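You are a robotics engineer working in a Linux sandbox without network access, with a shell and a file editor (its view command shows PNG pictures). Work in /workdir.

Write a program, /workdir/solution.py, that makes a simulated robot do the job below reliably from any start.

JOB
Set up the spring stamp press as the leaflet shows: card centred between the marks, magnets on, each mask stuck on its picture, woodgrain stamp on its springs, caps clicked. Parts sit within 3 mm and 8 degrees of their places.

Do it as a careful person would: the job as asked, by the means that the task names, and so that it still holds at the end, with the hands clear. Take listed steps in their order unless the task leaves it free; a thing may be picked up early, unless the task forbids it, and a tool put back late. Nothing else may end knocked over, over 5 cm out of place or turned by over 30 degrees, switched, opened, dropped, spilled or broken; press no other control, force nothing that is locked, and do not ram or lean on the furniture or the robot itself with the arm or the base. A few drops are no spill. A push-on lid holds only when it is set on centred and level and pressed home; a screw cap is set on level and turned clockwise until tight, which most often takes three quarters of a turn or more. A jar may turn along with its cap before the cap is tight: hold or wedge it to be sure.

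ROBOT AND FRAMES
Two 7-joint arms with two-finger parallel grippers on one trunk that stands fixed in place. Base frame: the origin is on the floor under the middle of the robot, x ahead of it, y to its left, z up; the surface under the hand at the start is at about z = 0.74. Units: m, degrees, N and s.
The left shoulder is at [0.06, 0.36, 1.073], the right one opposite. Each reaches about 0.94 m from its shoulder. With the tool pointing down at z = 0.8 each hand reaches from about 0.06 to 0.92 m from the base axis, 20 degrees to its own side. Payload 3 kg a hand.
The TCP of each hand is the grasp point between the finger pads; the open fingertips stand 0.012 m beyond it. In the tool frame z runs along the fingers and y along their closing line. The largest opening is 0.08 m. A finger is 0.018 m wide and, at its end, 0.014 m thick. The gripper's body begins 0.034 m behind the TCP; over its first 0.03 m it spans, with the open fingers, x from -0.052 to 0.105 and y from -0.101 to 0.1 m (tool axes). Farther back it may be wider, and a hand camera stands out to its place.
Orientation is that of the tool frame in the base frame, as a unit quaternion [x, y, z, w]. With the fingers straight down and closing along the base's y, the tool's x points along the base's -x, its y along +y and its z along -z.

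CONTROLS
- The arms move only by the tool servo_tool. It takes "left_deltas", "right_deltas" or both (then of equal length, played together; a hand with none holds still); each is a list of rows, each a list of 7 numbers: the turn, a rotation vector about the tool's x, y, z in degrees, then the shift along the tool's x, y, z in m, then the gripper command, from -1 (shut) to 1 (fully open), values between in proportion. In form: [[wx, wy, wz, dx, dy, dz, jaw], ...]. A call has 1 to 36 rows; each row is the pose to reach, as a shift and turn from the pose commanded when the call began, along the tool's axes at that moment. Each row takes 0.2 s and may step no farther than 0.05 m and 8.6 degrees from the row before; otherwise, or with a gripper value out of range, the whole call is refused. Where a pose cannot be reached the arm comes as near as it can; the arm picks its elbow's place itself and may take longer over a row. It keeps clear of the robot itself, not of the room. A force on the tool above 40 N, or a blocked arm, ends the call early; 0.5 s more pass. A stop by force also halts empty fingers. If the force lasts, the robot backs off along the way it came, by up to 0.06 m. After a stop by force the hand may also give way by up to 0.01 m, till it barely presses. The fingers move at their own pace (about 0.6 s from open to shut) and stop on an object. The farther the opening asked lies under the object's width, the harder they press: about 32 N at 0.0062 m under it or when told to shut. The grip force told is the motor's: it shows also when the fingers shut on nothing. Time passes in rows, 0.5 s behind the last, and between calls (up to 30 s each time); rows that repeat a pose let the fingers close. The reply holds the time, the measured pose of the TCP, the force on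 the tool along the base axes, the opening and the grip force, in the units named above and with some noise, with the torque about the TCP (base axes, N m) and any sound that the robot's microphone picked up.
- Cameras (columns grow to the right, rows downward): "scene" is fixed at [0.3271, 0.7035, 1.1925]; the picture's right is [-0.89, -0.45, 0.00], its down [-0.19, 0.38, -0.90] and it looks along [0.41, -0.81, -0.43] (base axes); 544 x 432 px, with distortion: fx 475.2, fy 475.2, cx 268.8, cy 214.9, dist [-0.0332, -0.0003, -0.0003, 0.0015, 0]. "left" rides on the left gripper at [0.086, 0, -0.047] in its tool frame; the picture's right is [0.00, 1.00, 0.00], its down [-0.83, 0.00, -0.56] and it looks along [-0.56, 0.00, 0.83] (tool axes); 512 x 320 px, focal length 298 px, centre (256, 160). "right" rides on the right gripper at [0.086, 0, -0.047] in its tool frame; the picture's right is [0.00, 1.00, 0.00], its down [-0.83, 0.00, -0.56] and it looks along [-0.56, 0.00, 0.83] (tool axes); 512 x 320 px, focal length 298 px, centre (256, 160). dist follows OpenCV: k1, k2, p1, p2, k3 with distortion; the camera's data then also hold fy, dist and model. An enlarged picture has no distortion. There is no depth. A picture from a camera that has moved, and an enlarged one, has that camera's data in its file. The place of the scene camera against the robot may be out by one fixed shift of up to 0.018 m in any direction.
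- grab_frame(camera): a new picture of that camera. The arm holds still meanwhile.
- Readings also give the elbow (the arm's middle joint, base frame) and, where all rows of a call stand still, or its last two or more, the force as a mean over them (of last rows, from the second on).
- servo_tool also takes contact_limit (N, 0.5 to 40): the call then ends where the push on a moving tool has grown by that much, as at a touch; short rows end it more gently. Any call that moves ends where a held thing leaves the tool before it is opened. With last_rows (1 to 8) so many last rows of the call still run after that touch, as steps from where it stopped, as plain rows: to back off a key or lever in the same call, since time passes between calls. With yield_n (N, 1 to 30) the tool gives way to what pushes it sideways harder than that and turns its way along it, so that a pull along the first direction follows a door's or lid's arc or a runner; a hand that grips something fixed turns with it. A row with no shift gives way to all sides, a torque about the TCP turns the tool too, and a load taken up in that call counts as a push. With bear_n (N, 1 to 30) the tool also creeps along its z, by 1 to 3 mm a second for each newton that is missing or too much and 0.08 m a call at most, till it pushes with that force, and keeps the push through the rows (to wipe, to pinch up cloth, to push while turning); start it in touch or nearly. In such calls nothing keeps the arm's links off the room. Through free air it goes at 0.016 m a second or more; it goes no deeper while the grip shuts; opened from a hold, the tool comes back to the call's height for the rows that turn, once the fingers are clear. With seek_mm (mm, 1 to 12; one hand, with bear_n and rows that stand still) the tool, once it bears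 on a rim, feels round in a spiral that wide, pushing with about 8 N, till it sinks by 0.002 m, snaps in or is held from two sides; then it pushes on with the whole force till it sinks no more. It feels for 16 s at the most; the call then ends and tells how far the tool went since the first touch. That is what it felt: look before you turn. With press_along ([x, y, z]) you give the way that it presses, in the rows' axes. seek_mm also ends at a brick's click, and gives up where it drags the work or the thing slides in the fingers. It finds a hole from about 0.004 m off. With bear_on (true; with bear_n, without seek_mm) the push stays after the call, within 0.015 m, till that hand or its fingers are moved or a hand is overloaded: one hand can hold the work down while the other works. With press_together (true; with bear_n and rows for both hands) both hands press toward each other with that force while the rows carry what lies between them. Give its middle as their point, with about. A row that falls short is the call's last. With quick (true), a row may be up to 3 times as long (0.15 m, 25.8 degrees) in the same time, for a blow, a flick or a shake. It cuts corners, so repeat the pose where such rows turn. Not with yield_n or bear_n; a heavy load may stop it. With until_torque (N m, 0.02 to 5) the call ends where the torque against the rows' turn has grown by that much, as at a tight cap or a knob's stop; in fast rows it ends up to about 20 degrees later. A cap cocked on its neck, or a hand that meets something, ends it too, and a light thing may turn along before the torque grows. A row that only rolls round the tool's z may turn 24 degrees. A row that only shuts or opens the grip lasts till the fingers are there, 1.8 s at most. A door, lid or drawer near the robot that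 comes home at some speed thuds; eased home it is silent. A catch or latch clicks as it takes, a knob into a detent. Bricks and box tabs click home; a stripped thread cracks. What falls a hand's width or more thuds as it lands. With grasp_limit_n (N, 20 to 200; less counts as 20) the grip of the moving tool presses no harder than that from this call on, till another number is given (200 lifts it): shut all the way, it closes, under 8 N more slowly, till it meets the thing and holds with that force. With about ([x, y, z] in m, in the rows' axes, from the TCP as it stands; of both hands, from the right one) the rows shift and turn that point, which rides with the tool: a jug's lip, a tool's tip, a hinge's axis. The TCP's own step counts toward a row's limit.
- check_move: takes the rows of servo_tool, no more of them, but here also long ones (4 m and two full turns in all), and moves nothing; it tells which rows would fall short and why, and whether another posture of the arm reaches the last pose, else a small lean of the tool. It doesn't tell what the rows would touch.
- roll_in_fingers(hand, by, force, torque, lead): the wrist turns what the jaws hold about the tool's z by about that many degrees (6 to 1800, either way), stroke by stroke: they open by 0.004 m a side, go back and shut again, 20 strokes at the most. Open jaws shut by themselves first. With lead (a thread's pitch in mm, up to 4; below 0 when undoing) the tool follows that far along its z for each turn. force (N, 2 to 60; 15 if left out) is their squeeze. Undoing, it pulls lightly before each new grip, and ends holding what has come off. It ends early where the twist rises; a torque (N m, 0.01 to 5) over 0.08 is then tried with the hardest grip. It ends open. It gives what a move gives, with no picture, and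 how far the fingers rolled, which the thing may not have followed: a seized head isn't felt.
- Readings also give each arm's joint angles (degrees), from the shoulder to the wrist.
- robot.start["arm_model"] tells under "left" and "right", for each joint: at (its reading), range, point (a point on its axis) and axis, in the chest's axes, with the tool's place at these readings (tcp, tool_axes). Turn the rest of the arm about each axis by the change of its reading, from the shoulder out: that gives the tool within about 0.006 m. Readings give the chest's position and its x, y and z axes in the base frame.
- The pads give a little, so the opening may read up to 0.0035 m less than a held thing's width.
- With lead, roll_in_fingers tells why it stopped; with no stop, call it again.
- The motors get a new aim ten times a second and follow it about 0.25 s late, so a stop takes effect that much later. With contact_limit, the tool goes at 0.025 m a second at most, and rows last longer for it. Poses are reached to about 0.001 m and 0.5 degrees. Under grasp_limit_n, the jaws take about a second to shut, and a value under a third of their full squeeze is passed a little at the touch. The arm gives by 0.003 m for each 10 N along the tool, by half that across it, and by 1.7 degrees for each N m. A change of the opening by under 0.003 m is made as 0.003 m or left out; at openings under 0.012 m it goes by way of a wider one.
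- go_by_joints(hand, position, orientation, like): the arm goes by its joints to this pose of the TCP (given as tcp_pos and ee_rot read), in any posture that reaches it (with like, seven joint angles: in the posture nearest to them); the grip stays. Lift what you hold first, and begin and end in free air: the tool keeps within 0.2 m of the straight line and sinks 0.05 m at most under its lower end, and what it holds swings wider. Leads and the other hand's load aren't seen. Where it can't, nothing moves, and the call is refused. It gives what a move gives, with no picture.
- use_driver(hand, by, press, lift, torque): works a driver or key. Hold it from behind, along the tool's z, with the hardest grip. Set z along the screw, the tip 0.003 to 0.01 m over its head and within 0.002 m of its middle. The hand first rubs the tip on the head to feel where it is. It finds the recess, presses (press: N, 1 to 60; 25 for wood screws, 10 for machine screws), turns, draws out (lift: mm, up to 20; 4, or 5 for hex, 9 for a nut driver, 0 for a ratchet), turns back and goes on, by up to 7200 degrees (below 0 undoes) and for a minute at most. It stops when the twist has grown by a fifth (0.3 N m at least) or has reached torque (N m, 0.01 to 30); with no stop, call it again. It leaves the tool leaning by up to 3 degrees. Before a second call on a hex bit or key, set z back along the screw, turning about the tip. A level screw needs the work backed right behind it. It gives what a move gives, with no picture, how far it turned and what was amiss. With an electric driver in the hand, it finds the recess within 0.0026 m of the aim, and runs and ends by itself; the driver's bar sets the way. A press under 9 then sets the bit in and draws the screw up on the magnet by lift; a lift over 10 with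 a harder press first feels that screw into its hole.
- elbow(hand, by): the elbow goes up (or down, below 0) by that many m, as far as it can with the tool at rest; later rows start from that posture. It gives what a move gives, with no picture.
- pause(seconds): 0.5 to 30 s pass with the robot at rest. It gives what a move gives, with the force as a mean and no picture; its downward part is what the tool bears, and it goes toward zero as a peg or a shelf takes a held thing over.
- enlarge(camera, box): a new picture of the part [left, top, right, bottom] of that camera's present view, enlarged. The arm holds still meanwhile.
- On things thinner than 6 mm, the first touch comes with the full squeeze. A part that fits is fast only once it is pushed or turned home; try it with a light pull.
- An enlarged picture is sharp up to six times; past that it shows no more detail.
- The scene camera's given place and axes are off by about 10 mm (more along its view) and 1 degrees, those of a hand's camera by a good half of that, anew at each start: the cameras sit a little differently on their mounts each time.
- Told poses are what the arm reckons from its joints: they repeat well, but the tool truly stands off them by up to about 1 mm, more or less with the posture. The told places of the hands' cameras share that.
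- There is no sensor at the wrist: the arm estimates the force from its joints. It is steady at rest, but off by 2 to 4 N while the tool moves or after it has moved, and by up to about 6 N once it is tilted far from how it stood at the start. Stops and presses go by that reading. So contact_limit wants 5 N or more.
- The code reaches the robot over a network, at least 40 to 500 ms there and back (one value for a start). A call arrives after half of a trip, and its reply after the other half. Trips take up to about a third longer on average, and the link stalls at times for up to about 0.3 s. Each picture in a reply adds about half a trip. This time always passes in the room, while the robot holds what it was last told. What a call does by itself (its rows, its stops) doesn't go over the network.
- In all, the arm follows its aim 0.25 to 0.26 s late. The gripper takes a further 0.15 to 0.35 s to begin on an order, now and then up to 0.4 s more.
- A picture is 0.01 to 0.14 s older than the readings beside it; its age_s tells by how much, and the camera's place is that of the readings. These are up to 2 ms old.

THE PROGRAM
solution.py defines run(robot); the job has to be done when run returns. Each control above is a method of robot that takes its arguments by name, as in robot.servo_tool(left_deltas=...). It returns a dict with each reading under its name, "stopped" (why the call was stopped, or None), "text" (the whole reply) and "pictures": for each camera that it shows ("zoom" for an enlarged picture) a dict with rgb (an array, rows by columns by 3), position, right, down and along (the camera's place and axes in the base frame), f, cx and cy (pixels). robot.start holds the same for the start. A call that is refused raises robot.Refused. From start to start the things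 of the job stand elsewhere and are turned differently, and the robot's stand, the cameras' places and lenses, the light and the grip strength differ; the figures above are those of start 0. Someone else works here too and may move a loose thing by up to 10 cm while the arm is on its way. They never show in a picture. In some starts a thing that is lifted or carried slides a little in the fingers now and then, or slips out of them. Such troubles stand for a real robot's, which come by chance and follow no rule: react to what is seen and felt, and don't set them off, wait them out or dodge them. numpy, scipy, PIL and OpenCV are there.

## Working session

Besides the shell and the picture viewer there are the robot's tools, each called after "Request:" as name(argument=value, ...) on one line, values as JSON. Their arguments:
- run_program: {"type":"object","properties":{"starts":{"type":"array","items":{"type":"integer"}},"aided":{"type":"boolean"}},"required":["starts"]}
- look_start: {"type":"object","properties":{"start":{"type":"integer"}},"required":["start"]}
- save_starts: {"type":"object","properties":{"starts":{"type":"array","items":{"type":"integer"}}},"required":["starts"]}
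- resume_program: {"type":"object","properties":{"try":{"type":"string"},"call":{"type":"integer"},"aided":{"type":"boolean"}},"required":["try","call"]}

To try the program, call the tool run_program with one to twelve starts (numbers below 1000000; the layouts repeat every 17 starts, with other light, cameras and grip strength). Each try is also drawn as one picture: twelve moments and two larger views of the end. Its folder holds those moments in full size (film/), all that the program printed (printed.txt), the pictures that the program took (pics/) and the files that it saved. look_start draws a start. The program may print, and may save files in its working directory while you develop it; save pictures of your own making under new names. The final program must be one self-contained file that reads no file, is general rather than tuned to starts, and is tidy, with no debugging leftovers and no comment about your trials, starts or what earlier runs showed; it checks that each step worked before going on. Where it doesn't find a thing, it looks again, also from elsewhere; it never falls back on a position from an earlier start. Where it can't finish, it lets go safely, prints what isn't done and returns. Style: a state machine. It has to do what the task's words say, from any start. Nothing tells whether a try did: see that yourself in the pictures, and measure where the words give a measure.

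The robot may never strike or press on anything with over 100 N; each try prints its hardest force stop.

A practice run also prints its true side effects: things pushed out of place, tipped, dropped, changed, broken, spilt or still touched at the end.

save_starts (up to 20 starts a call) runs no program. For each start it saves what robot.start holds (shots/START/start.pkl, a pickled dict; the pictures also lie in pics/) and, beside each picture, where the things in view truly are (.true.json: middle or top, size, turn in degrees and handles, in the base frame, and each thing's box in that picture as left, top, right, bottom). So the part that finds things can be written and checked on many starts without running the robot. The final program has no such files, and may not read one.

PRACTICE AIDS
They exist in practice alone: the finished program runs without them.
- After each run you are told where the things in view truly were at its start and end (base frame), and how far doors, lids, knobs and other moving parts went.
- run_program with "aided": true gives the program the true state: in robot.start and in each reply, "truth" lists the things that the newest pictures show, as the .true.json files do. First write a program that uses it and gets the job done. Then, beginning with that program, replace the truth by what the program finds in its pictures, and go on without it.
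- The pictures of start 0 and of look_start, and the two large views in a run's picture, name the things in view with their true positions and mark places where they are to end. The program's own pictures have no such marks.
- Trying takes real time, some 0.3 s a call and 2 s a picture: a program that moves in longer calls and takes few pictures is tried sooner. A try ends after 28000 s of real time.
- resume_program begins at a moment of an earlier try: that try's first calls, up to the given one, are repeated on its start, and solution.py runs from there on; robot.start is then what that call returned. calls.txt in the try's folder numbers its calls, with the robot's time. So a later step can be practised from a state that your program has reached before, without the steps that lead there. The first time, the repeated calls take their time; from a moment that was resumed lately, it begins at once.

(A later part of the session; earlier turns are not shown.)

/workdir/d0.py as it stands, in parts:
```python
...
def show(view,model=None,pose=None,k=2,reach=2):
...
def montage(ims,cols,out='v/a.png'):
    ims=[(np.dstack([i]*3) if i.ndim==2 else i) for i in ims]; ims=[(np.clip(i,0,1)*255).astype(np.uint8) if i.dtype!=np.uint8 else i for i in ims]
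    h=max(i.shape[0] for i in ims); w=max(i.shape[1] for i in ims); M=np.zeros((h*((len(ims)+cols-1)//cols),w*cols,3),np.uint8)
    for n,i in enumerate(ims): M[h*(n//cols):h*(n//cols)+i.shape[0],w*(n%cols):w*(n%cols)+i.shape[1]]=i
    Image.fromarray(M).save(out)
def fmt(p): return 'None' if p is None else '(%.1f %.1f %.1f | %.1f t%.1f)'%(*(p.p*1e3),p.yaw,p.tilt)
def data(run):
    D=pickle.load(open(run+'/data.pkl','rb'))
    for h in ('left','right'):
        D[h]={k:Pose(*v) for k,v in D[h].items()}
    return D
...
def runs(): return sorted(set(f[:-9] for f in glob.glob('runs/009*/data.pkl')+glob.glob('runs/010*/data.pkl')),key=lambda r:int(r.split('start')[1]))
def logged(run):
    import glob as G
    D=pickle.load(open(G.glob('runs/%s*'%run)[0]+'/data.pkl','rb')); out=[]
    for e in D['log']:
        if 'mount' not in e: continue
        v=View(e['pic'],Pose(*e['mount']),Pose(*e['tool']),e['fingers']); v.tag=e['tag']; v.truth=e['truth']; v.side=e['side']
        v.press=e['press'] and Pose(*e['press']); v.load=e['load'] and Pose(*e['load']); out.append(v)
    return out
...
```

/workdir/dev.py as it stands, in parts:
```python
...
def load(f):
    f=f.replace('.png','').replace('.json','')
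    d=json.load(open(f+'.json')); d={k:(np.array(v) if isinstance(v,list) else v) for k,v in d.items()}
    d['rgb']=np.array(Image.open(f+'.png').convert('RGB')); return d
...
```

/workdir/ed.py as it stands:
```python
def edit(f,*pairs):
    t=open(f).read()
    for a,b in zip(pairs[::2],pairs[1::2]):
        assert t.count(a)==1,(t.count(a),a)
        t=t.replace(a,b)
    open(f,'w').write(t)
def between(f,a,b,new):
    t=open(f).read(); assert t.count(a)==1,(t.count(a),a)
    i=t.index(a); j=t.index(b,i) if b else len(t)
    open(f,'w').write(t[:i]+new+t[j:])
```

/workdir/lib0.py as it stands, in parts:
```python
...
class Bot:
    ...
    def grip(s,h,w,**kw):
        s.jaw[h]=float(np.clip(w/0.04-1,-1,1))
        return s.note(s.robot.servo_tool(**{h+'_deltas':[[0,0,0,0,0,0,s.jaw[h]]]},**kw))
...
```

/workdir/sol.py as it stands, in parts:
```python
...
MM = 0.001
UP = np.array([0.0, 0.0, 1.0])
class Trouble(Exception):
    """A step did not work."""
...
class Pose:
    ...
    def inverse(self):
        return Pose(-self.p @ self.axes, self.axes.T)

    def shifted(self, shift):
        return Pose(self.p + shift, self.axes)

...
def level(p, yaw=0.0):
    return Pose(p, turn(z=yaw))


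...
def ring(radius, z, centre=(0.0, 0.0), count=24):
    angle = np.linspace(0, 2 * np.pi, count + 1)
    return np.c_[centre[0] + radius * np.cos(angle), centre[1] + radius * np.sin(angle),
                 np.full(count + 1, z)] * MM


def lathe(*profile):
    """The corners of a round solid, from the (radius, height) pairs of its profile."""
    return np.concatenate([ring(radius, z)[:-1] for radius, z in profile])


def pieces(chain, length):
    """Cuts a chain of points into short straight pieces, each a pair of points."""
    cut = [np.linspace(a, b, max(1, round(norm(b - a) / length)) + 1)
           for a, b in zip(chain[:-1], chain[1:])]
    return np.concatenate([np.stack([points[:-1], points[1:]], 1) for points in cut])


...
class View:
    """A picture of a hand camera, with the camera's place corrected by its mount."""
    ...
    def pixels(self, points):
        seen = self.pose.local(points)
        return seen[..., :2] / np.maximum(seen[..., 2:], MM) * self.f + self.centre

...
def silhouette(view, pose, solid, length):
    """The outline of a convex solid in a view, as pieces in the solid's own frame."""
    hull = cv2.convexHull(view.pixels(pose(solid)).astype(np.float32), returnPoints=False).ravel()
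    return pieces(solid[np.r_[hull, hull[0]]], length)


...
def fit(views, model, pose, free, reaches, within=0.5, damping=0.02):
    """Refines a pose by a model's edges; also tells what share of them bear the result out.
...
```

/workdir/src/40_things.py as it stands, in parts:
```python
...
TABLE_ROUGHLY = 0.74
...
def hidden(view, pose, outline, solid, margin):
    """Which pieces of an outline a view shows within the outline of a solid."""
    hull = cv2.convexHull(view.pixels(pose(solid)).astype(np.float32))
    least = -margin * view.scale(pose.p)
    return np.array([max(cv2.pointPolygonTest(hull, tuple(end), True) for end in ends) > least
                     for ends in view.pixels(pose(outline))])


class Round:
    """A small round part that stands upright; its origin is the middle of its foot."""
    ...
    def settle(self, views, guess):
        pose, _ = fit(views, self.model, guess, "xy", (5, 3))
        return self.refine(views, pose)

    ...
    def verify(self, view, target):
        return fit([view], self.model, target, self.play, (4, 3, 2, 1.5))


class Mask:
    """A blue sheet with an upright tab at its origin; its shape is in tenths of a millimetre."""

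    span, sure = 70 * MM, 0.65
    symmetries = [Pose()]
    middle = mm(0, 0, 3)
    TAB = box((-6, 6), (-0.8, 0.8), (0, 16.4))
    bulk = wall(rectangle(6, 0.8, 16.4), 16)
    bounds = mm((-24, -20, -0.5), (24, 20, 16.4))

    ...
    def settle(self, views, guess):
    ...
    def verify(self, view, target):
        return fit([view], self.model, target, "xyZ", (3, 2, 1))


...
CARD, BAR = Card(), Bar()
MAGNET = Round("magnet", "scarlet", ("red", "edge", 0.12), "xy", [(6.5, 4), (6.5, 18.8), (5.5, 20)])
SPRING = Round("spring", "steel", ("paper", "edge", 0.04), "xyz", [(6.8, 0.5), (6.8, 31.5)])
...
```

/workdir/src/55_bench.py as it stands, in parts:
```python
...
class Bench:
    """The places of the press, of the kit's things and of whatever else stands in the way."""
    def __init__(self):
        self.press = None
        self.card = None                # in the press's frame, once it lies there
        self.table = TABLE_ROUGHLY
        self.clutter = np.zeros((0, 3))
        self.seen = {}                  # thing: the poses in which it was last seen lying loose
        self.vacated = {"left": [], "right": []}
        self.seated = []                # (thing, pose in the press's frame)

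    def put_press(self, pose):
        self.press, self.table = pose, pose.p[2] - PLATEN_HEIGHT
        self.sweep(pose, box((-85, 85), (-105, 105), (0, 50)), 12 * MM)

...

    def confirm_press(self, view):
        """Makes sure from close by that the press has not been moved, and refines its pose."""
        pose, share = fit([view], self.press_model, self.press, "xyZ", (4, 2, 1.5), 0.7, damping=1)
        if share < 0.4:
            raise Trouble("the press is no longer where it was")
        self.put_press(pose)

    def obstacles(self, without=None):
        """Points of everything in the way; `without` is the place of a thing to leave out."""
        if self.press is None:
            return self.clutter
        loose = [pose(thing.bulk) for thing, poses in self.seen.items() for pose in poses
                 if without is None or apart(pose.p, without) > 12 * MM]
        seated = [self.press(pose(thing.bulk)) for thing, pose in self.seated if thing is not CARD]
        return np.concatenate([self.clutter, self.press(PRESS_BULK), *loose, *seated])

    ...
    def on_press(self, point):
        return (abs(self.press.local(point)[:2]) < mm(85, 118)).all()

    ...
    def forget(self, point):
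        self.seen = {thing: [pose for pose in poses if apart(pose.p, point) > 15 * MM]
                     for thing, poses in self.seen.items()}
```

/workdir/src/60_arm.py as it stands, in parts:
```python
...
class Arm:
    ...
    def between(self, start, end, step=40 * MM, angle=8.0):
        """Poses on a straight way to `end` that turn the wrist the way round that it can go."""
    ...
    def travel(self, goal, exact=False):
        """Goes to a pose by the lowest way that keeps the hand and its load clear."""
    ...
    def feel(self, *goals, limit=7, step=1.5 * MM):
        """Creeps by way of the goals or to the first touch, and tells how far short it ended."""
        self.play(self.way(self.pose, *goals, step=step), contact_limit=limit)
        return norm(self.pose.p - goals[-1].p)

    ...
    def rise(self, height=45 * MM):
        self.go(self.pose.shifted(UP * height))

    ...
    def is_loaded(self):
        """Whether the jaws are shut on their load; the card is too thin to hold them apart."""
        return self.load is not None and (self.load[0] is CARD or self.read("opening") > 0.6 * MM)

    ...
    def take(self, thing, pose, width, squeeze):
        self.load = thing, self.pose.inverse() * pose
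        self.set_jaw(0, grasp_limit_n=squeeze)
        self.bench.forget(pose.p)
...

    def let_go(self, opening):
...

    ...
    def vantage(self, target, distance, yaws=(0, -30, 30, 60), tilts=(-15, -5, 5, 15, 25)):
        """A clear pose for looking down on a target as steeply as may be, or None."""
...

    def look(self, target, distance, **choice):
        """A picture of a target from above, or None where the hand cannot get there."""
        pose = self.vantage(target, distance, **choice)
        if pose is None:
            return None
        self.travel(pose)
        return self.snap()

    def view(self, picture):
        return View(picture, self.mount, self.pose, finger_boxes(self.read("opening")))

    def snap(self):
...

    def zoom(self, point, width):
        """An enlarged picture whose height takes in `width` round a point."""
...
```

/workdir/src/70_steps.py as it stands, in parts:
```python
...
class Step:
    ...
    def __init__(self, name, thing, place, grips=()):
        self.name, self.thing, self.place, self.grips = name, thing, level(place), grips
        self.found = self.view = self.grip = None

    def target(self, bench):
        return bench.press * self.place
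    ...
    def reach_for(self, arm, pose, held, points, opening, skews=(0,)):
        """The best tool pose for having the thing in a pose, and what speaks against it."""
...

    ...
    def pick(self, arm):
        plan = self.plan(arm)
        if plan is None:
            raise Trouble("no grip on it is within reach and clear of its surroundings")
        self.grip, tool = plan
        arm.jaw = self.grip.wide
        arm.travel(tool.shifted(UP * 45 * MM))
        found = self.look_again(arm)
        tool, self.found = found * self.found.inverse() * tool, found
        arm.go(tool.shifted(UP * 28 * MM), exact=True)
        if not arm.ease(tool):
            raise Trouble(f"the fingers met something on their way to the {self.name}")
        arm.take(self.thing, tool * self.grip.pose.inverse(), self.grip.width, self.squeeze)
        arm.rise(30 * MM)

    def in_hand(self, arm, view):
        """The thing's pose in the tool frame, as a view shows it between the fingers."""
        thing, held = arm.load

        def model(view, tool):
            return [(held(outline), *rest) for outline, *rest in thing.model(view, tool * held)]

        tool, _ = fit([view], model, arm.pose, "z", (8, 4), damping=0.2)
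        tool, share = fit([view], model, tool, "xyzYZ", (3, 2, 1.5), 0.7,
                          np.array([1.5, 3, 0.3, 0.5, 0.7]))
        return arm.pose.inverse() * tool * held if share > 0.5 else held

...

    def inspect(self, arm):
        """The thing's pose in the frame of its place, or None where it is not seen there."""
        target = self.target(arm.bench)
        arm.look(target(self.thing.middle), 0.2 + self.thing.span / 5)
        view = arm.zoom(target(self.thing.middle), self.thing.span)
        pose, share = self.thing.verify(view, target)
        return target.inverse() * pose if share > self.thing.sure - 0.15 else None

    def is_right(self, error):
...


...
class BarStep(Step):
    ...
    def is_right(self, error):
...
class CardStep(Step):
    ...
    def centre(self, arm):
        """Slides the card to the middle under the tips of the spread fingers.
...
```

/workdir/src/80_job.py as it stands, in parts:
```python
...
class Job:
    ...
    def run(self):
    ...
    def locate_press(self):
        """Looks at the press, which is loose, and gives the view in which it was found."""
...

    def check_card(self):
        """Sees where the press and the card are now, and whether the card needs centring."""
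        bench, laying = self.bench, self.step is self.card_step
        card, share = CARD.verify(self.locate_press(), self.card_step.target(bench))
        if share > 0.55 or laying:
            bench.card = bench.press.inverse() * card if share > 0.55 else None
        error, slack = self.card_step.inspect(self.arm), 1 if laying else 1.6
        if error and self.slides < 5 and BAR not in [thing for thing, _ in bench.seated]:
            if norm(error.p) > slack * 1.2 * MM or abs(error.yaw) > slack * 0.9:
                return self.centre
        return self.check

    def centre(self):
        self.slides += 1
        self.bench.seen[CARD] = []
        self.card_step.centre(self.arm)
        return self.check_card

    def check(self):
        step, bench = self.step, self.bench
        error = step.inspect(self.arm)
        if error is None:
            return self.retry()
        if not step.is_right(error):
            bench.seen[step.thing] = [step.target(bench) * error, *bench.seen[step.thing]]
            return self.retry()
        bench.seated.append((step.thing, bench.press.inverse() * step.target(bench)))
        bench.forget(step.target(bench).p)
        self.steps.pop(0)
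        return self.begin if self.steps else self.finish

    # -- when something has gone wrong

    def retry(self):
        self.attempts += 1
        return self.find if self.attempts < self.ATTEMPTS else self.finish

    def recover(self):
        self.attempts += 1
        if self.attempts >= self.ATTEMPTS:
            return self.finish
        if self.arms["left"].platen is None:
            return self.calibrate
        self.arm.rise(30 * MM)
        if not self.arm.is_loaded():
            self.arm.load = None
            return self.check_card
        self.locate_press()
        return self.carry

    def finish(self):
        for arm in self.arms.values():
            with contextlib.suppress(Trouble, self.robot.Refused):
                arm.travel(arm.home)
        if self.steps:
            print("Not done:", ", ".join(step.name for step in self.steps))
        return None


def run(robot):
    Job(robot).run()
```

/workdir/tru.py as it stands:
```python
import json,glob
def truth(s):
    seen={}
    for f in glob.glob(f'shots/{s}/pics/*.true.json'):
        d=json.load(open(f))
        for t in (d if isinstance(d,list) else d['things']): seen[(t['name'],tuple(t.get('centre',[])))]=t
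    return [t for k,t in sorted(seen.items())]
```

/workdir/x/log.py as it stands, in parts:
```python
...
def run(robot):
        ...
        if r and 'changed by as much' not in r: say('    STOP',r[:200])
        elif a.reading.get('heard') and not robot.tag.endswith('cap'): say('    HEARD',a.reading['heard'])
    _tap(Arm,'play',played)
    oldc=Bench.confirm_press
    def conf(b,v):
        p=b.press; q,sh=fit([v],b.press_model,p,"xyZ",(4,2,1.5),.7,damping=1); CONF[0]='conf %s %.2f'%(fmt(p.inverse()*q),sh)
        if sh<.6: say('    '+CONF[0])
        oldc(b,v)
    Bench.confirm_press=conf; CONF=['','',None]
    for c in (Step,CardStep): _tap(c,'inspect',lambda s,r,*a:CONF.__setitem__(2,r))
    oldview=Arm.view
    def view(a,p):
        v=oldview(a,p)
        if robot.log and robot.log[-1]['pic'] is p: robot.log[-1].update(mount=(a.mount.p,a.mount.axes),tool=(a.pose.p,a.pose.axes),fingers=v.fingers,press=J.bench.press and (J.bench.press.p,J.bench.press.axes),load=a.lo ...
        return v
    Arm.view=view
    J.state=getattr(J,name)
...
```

View /workdir/v/a.png

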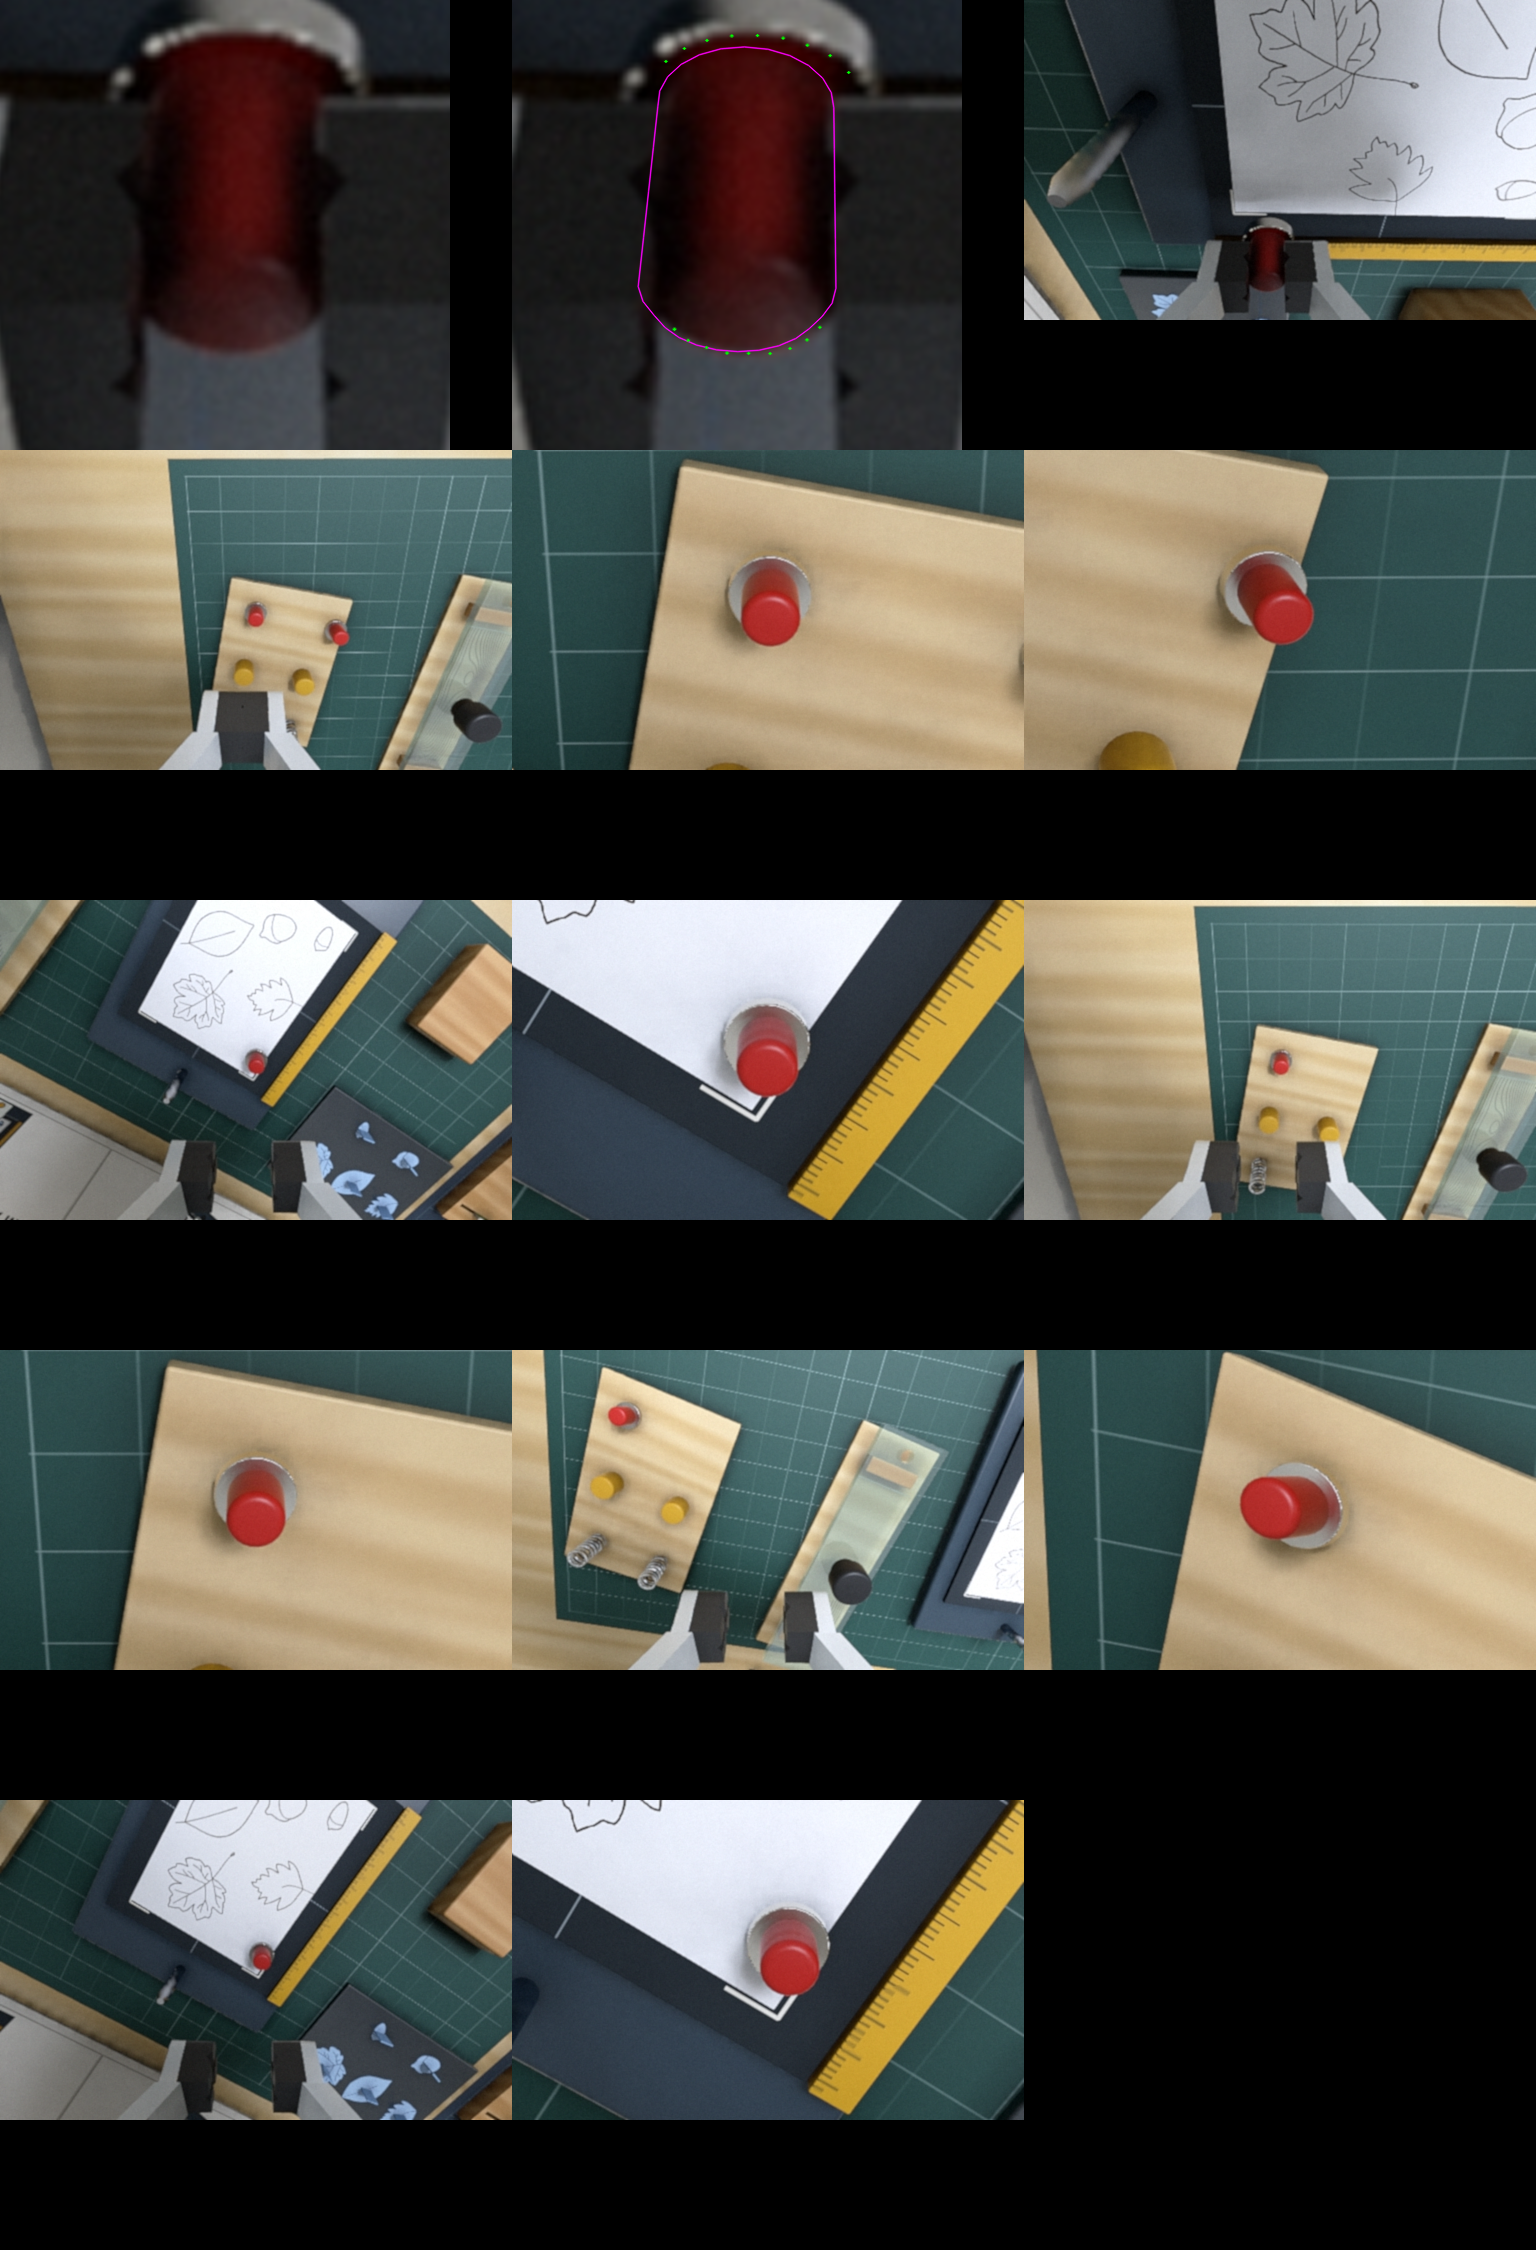

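```bash
cd /workdir; cat > t20.py <<'E'
from d0 import *
V=logged('025')
def crop(v,p,m,pose,half=70,k=3):
    im=show(v,m,pose,k) if m else show(v,None,None,k)
    q=(v.pixels(p)*k).astype(int); h=half*k
    im=np.pad(im,((h,h),(h,h),(0,0)))
    return im[q[1]:q[1]+2*h,q[0]:q[0]+2*h]
ims=[];i2=[]
for i in (36,37,44):
    v=V[i]
    T=[t for t in v.truth if 'magnet' in t['name']]
    t=min(T,key=lambda t:norm(v.pixels(np.array(t['centre']))-v.centre))
    P=level(np.array(t['centre'])-UP*.01)
    q,sh=MAGNET.settle([v],P); print(i,t['size'],fmt(P),fmt(q),sh)
    ims+=[crop(v,P(MAGNET.middle),None,None)]; i2+=[crop(v,P(MAGNET.middle),MAGNET.model,q)]
montage(ims+i2,3)
E
python3 t20.py
```

```text
36 [0.019, 0.019, 0.02] (584.0 -365.0 748.0 | 0.0 t0.0) (586.3 -365.1 741.4 | 0.0 t0.0) 0.65625
37 [0.019, 0.019, 0.02] (584.0 -365.0 748.0 | 0.0 t0.0) (584.0 -365.0 748.0 | 0.0 t0.0) 0.0
44 [0.019, 0.019, 0.02] (660.0 39.0 756.0 | 0.0 t0.0) (662.6 40.0 750.7 | 0.0 t0.0) 0.65625
```

View /workdir/v/a.png

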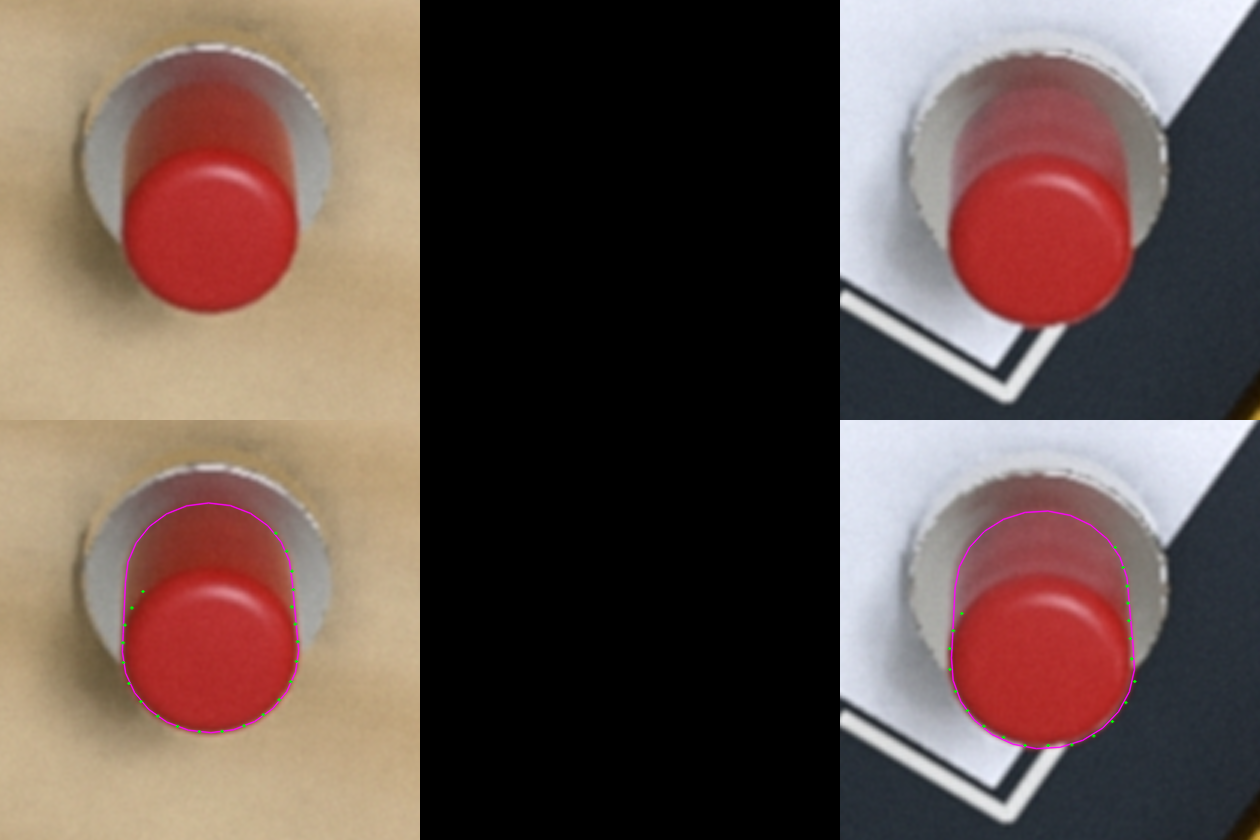

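```bash
cd /workdir; cat > e.py <<'E'
from ed import *
edit('src/40_things.py','''class Mask:
''','''class Magnet(Round):
    """The foot of its knob is of no use for measuring: it is mirrored in the disc below."""

    DISC = lathe((9.5, 0.5), (9.5, 3.5))

    def model(self, view, pose):
        knob, disc = (silhouette(view, pose, solid, 3 * MM) for solid in (self.solid, self.DISC))
        return [(knob[knob[..., 2].min(1) > 7 * MM], *self.edges),
                (disc[~hidden(view, pose, disc, self.solid, MM)], "colour", "change", 0.06)]


class Mask:
''','MAGNET = Round("magnet", "scarlet", ("red", "edge", 0.12)','MAGNET = Magnet("magnet", "scarlet", ("red", "edge", 0.08)')
E
python3 e.py; ./build; cat > t20.py <<'E'
from d0 import *
V=logged('025')
def crop(v,p,m,pose,half=70,k=3):
    im=show(v,m,pose,k) if m else show(v,None,None,k)
    q=(v.pixels(p)*k).astype(int); h=half*k
    im=np.pad(im,((h,h),(h,h),(0,0)))
    return im[q[1]:q[1]+2*h,q[0]:q[0]+2*h]
ims=[]
for i in (36,44,38,48):
    v=V[i]
    T=[t for t in v.truth if 'magnet' in t['name']]
    t=min(T,key=lambda t:norm(v.pixels(np.array(t['centre']))-v.size/2))
    P=level(np.array(t['centre'])-UP*.01)
    q,sh=MAGNET.settle([v],P); print(i,fmt(P),fmt(q),sh)
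    ims+=[crop(v,P(MAGNET.middle),MAGNET.model,q)]
v=V[39]; P=v.tool*v.load; ims+=[crop(v,P(MAGNET.middle),MAGNET.model,P,42,5)]
montage(ims,3)
E
python3 t20.py; grep -n "tag" x/collect.py | head -30
```

```text
36 (584.0 -365.0 748.0 | 0.0 t0.0) (590.5 -365.1 732.1 | 0.0 t0.0) 0.8055555555555556
44 (660.0 39.0 756.0 | 0.0 t0.0) (664.1 41.1 746.6 | 0.0 t0.0) 0.8333333333333334
38 (600.0 -295.0 748.0 | 0.0 t0.0) (605.7 -296.2 742.3 | 0.0 t0.0) 0.8421052631578947
48 (584.0 -365.0 748.0 | 0.0 t0.0) (585.5 -371.3 735.6 | 0.0 t0.0) 0.8055555555555556
5:    def __init__(s,robot): s.r=robot; s.start=robot.start; s.Refused=robot.Refused; s.log=[]; s.tag=''; s.truth={}; s.note(robot.start)
13:            for p in (r.get('pictures') or {}).values(): s.log.append(dict(tag=s.tag,side=k.get('camera'),pic=p,truth=r.get('truth')))
28:        robot.tag='find'
31:        S=[(v,p)]; press=level(p.p,p.yaw); robot.tag='cal'
38:        robot.tag='survey'
43:            robot.tag='card'; c=np.array(T('card panel')[0]['centre']); look(a,c,.24,[(0,-10,0),(0,0,0)]); a.snap()
44:            robot.tag='masks'; M=T('blue '); c=np.mean([t['centre'] for t in M],0); c[2]=.748; look(a,c,.2,[(0,-10,0),(0,0,0),(0,10,0)]); a.snap()
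45:            for t in M: robot.tag='mask:'+t['name']; a.zoom(np.array(t['centre']),.07)
47:            robot.tag='parts'; M=T('coil')+T('magnet')+T('post cap'); c=np.mean([t['centre'] for t in M],0); c[2]=.748
50:                t=T(n)[0]; robot.tag='close:'+n; c=np.array(t['centre'])
53:            robot.tag='bar'; t=T('stamp bar')[0]; c=np.array(t['centre']); print(t)
```

View /workdir/v/a.png

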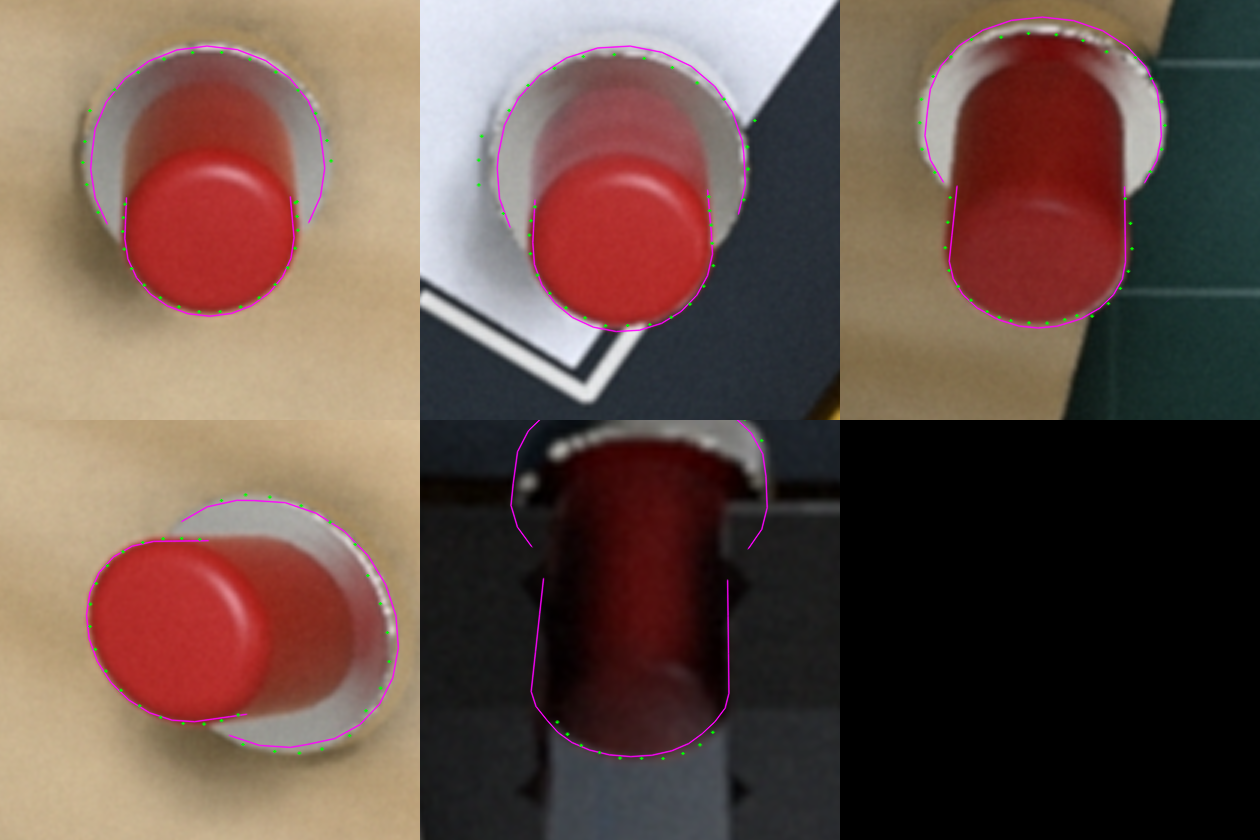

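```bash
cd /workdir; cat > t21.py <<'E'
from d0 import *
S=[]
for r in runs():
    D=data(r)
    for e in D['log']:
        if e['tag'].startswith('close:') and 'magnet' in e['tag'] and e['truth']:
            v=View(e['pic'],D[e['side']]['mount']); T=[t for t in e['truth'] if 'magnet' in t['name']]
            if not T or v.f<400: continue
            t=min(T,key=lambda t:norm(v.pixels(np.array(t['centre']))-v.size/2)); S.append((v,level(np.array(t['centre'])-UP*.01)))
V=logged('025')
for i in (36,44,38,48):
    v=V[i]; T=[t for t in v.truth if 'magnet' in t['name']]
    t=min(T,key=lambda t:norm(v.pixels(np.array(t['centre']))-v.size/2)); S.append((v,level(np.array(t['centre'])-UP*.01)))
print(len(S))
for rad,z in ((9.5,4),(9.5,5),(9.5,6),(9.2,4),(9.2,5),(9,4),(None,None)):
    def model(view,pose):
        knob=silhouette(view,pose,MAGNET.solid,3*MM); out=[(knob[knob[...,2].min(1)>7*MM],*MAGNET.edges)]
        if rad:
            disc=pieces(ring(rad,z),3*MM); out.append((disc[~hidden(view,pose,disc,MAGNET.solid,MM)],'colour','change',.06))
        return out
    MAGNET.model=model
    R=[]
    for v,P in S:
        q,sh=MAGNET.settle([v],P); q2,s2=fit([v],model,P,'xy',(3,2,1.5)); R.append([*(q.p-P.p)*1e3,sh,*(q2.p-P.p)[:2]*1e3,s2])
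    R=np.array(R); print(rad,z,R.mean(0).round(2),R.std(0).round(2),R[:,[3,6]].min(0).round(2))
E
python3 t21.py
```

```text
30
9.5 4 [ 1.32  0.86 -3.54  0.99 -0.55 -0.02  0.9 ] [0.68 1.17 1.46 0.02 0.72 0.71 0.05] [0.94 0.79]
9.5 5 [ 0.38  0.38 -2.1   0.99 -0.67 -0.09  0.99] [0.61 0.82 1.39 0.02 0.72 0.71 0.03] [0.91 0.91]
9.5 6 [-0.71 -0.15 -0.4   0.93 -0.86 -0.19  0.93] [0.69 0.72 1.38 0.03 0.73 0.73 0.04] [0.85 0.81]
9.2 4 [ 0.3   0.39 -1.76  0.98 -0.63 -0.06  0.95] [0.57 0.8  1.37 0.03 0.73 0.71 0.05] [0.91 0.85]
9.2 5 [-0.77 -0.16 -0.04  0.99 -0.78 -0.15  0.98] [0.58 0.7  1.19 0.02 0.72 0.72 0.03] [0.91 0.88]
9 4 [-0.23  0.15 -0.85  0.94 -0.67 -0.1   0.96] [0.55 0.7  1.32 0.05 0.73 0.72 0.04] [0.85 0.85]
None None [ 1.65  1.05 -4.21  1.   -0.73 -0.11  0.99] [0.83 1.45 1.9  0.01 0.77 0.73 0.02] [0.95 0.94]
```

```bash
cd /workdir; cat > e.py <<'E'
from ed import *
between('src/40_things.py','class Magnet(Round):','class Mask:','''class Magnet(Round):
    """The foot of its knob is of no use for measuring: it is mirrored in the disc below."""

    DISC = pieces(ring(9.2, 5), 3 * MM)

    def model(self, view, pose):
        knob = silhouette(view, pose, self.solid, 3 * MM)
        disc = self.DISC[~hidden(view, pose, self.DISC, self.solid, MM)]
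        return [(knob[knob[..., 2].min(1) > 7 * MM], *self.edges), (disc, "colour", "change")]


''')
between('src/55_bench.py','    def confirm_press','    def obstacles','''    def confirm_press(self, view):
        """Makes sure from close by that the press has not been moved, and refines its pose.

        After one doubt the press is sought anew, and that finding stands even if little shows here.
        """
        pose, share = fit([view], self.press_model, self.press, "xyZ", (4, 2, 1.5), 0.7, damping=1)
        self.doubted = share < 0.45 and not self.doubted
        if self.doubted:
            raise Trouble("the press is no longer where it was")
        if share >= 0.45:
            self.put_press(pose)

''')
edit('src/55_bench.py','''        self.table = TABLE_ROUGHLY
''','''        self.doubted = False
        self.table = TABLE_ROUGHLY
''')
edit('src/70_steps.py','''        self.found = self.view = self.grip = None
''','''        self.found = self.view = self.grip = None
        self.source = None  # the tool pose in which the thing was first taken
''','''        arm.take(self.thing, tool * self.grip.pose.inverse(), self.grip.width, self.squeeze)
''','''        arm.take(self.thing, tool * self.grip.pose.inverse(), self.grip.width, self.squeeze)
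        if not arm.bench.on_press(found.p):
            self.source = found
''','''        tool, share = fit([view], model, tool, "xyzYZ", (3, 2, 1.5), 0.7,
                          np.array([1.5, 3, 0.3, 0.5, 0.7]))
''','''        tool, share = fit([view], model, tool, "xyzYZ", (3, 2, 1.5), 0.7,
                          np.array([2, 3, 0.3, 0.7, 0.7]))
''','''    def inspect(self, arm):
        """The thing's pose in the frame of its place, or None where it is not seen there."""
        target = self.target(arm.bench)
        arm.look(target(self.thing.middle), 0.2 + self.thing.span / 5)
        view = arm.zoom(target(self.thing.middle), self.thing.span)
        pose, share = self.thing.verify(view, target)
        return target.inverse() * pose if share > self.thing.sure - 0.15 else None
''','''    def put_back(self, arm):
        """Sets the thing down where it came from."""
        bench = arm.bench
        tool, _ = self.reach_for(arm, self.source, arm.load[1].inverse(), bench.obstacles(),
                                 self.grip.loose)
        if tool is None:
            raise Trouble(f"the hand cannot bring the {self.name} back")
        arm.travel(tool.shifted(UP * 25 * MM), exact=True)
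        arm.feel(tool.shifted(-UP * 4 * MM))
        arm.let_go(self.grip.loose)
        bench.seen[self.thing].insert(0, self.source)

    def inspect(self, arm):
        """The thing's pose in the frame of its place, or None where it is not seen there."""
        target = self.target(arm.bench)
        arm.visit(target(self.thing.middle), 0.2 + self.thing.span / 5)
        self.view = arm.zoom(target(self.thing.middle), self.thing.span)
        self.found, share = self.thing.verify(self.view, target)
        return target.inverse() * self.found if share > self.thing.sure - 0.15 else None
''')
edit('src/70_steps.py','self.source = None  # the tool pose in which the thing was first taken','self.source = None  # where it was taken from')
between('src/60_arm.py','    def look(self','    def view(self','''    def visit(self, target, distance, **choice):
        """Points the camera at a target from above, and tells whether the hand could get there."""
        pose = self.vantage(target, distance, **choice)
        if pose:
            self.travel(pose)
        return bool(pose)

    def look(self, target, distance, **choice):
        return self.snap() if self.visit(target, distance, **choice) else None

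''')
between('src/80_job.py','    def check_card(self):','    def centre(self):','''    def check_card(self):
        """Sees where the press and the card are now, and whether the card needs centring."""
        bench, laying = self.bench, self.step is self.card_step
        card, share = CARD.verify(self.locate_press(), self.card_step.target(bench))
        if share > 0.55 or laying:
            bench.card = bench.press.inverse() * card if share > 0.55 else None
        if self.arm.load:
            return self.carry
        error, slack = self.card_step.inspect(self.arm), 1 if laying else 1.6
        if error and self.slides < 5 and BAR not in [thing for thing, _ in bench.seated]:
            if norm(error.p) > slack * 1.2 * MM or abs(error.yaw) > slack * 0.9:
                return self.centre
        return self.check

''')
between('src/80_job.py','    def check(self):','def run(robot)','''    def check(self):
        step, bench = self.step, self.bench
        error = step.inspect(self.arm)
        if error is None:
            return self.retry(self.find)
        if not step.is_right(error):
            return self.retry(self.pick)
        bench.seated.append((step.thing, bench.press.inverse() * step.target(bench)))
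        bench.forget(step.target(bench).p)
        self.steps.pop(0)
        return self.begin if self.steps else self.finish

    # -- when something has gone wrong

    def retry(self, state):
        self.attempts += 1
        return state if self.attempts < self.ATTEMPTS else self.finish

    def recover(self):
        self.attempts += 1
        if self.attempts >= self.ATTEMPTS:
            return self.finish
        if self.arms["left"].platen is None:
            return self.calibrate
        self.arm.rise(30 * MM)
        if not self.arm.is_loaded():
            self.arm.load = None
        elif self.attempts % 2 == 0 and self.step.source:
            self.step.put_back(self.arm)
        return self.check_card

    def finish(self):
        with contextlib.suppress(Trouble, self.robot.Refused):
            if self.arm.is_loaded():
                self.step.put_back(self.arm)
        for arm in self.arms.values():
            with contextlib.suppress(Trouble, self.robot.Refused):
                arm.travel(arm.home)
        if self.steps:
            print("Not done:", ", ".join(step.name for step in self.steps))
        return None


''')
edit('x/log.py','''    Bench.confirm_press=conf;''','''    Bench.confirm_press=conf;''')
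E
python3 e.py; echo "RESUME=('025',106)" > x/r.py; ./build x/dev.py x/log.py x/r.py
```

```text
(no output)
```

Request:
resume_program(try="025_start1", call=106, aided=true)

```text
start 1: the program ran to its end; ended at 536 s after 226 calls; force stops 0; side effects: sp mask acorn is still touched; picture: runs/026_start1/film.png
truly, at the start (base frame, m): spring stamp press middle [0.607, -0.008, 0.773], turned -89.0 degrees; stamped card panel middle [0.517, 0.159, 0.764], turned -88.0 degrees; blue maple mask middle [0.722, 0.152, 0.756], turned -111.0 degrees; blue birch mask middle [0.727, 0.248, 0.756], turned -66.0 degrees; blue beech mask middle [0.72, 0.2, 0.756], turned -81.0 degrees; blue large acorn mask middle [0.668, 0.229, 0.756], turned -106.0 degrees; blue small acorn mask middle [0.666, 0.169, 0.756], turned -81.0 degrees; woodgrain stamp bar middle [0.669, -0.18, 0.776], turned -101.0 degrees; coil spring middle [0.702, -0.333, 0.764], turned -101.0 degrees; red knob magnet middle [0.6, -0.295, 0.758], turned 72.0 degrees; coil spring middle [0.692, -0.386, 0.764], turned -101.0 degrees; red knob magnet middle [0.584, -0.365, 0.758], turned -101.0 degrees; yellow post cap middle [0.648, -0.322, 0.757], turned -101.0 degrees; yellow post cap middle [0.638, -0.375, 0.757], turned -101.0 degrees; card rest middle [0.527, 0.159, 0.752], turned -88.0 degrees; stamp rest middle [0.669, -0.18, 0.75], turned -101.0 degrees
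truly, at the end (base frame, m): spring stamp press middle [0.607, -0.009, 0.773], turned -89.0 degrees; stamped card panel middle [0.607, -0.009, 0.756], turned -89.0 degrees; blue maple mask middle [0.648, -0.026, 0.765], turned -90.0 degrees; blue birch mask middle [0.727, 0.25, 0.756], turned -65.0 degrees; blue beech mask middle [0.592, -0.037, 0.765], turned -90.0 degrees; blue large acorn mask middle [0.422, 0.42, 1.024], turned 0.0 degrees; blue small acorn mask middle [0.552, 0.028, 0.765], turned -90.0 degrees; woodgrain stamp bar middle [0.669, -0.18, 0.776], turned -101.0 degrees; coil spring middle [0.702, -0.332, 0.764], turned -104.0 degrees; red knob magnet middle [0.552, -0.052, 0.767], turned 73.0 degrees; coil spring middle [0.707, -0.006, 0.768], turned -72.0 degrees; red knob magnet middle [0.661, 0.035, 0.767], turned -9.0 degrees; yellow post cap middle [0.648, -0.322, 0.757], turned -101.0 degrees; yellow post cap middle [0.638, -0.375, 0.757], turned -101.0 degrees; toadstool cut-out middle [0.605, 0.418, 0.771], turned -90.0 degrees; acorn cut-out middle [0.605, 0.342, 0.769], turned -90.0 degrees
birch mask: the birch mask is no longer where it was
large acorn mask: it is not between the fingers
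near spring: the near spring did not go over its post
near spring: the controller broke the call off; the robot may have moved
near spring: the controller broke the call off; the robot may have moved
near spring: no grip on it is within reach and clear of its surroundings
Not done: near spring, stamp bar, far cap, near cap
```

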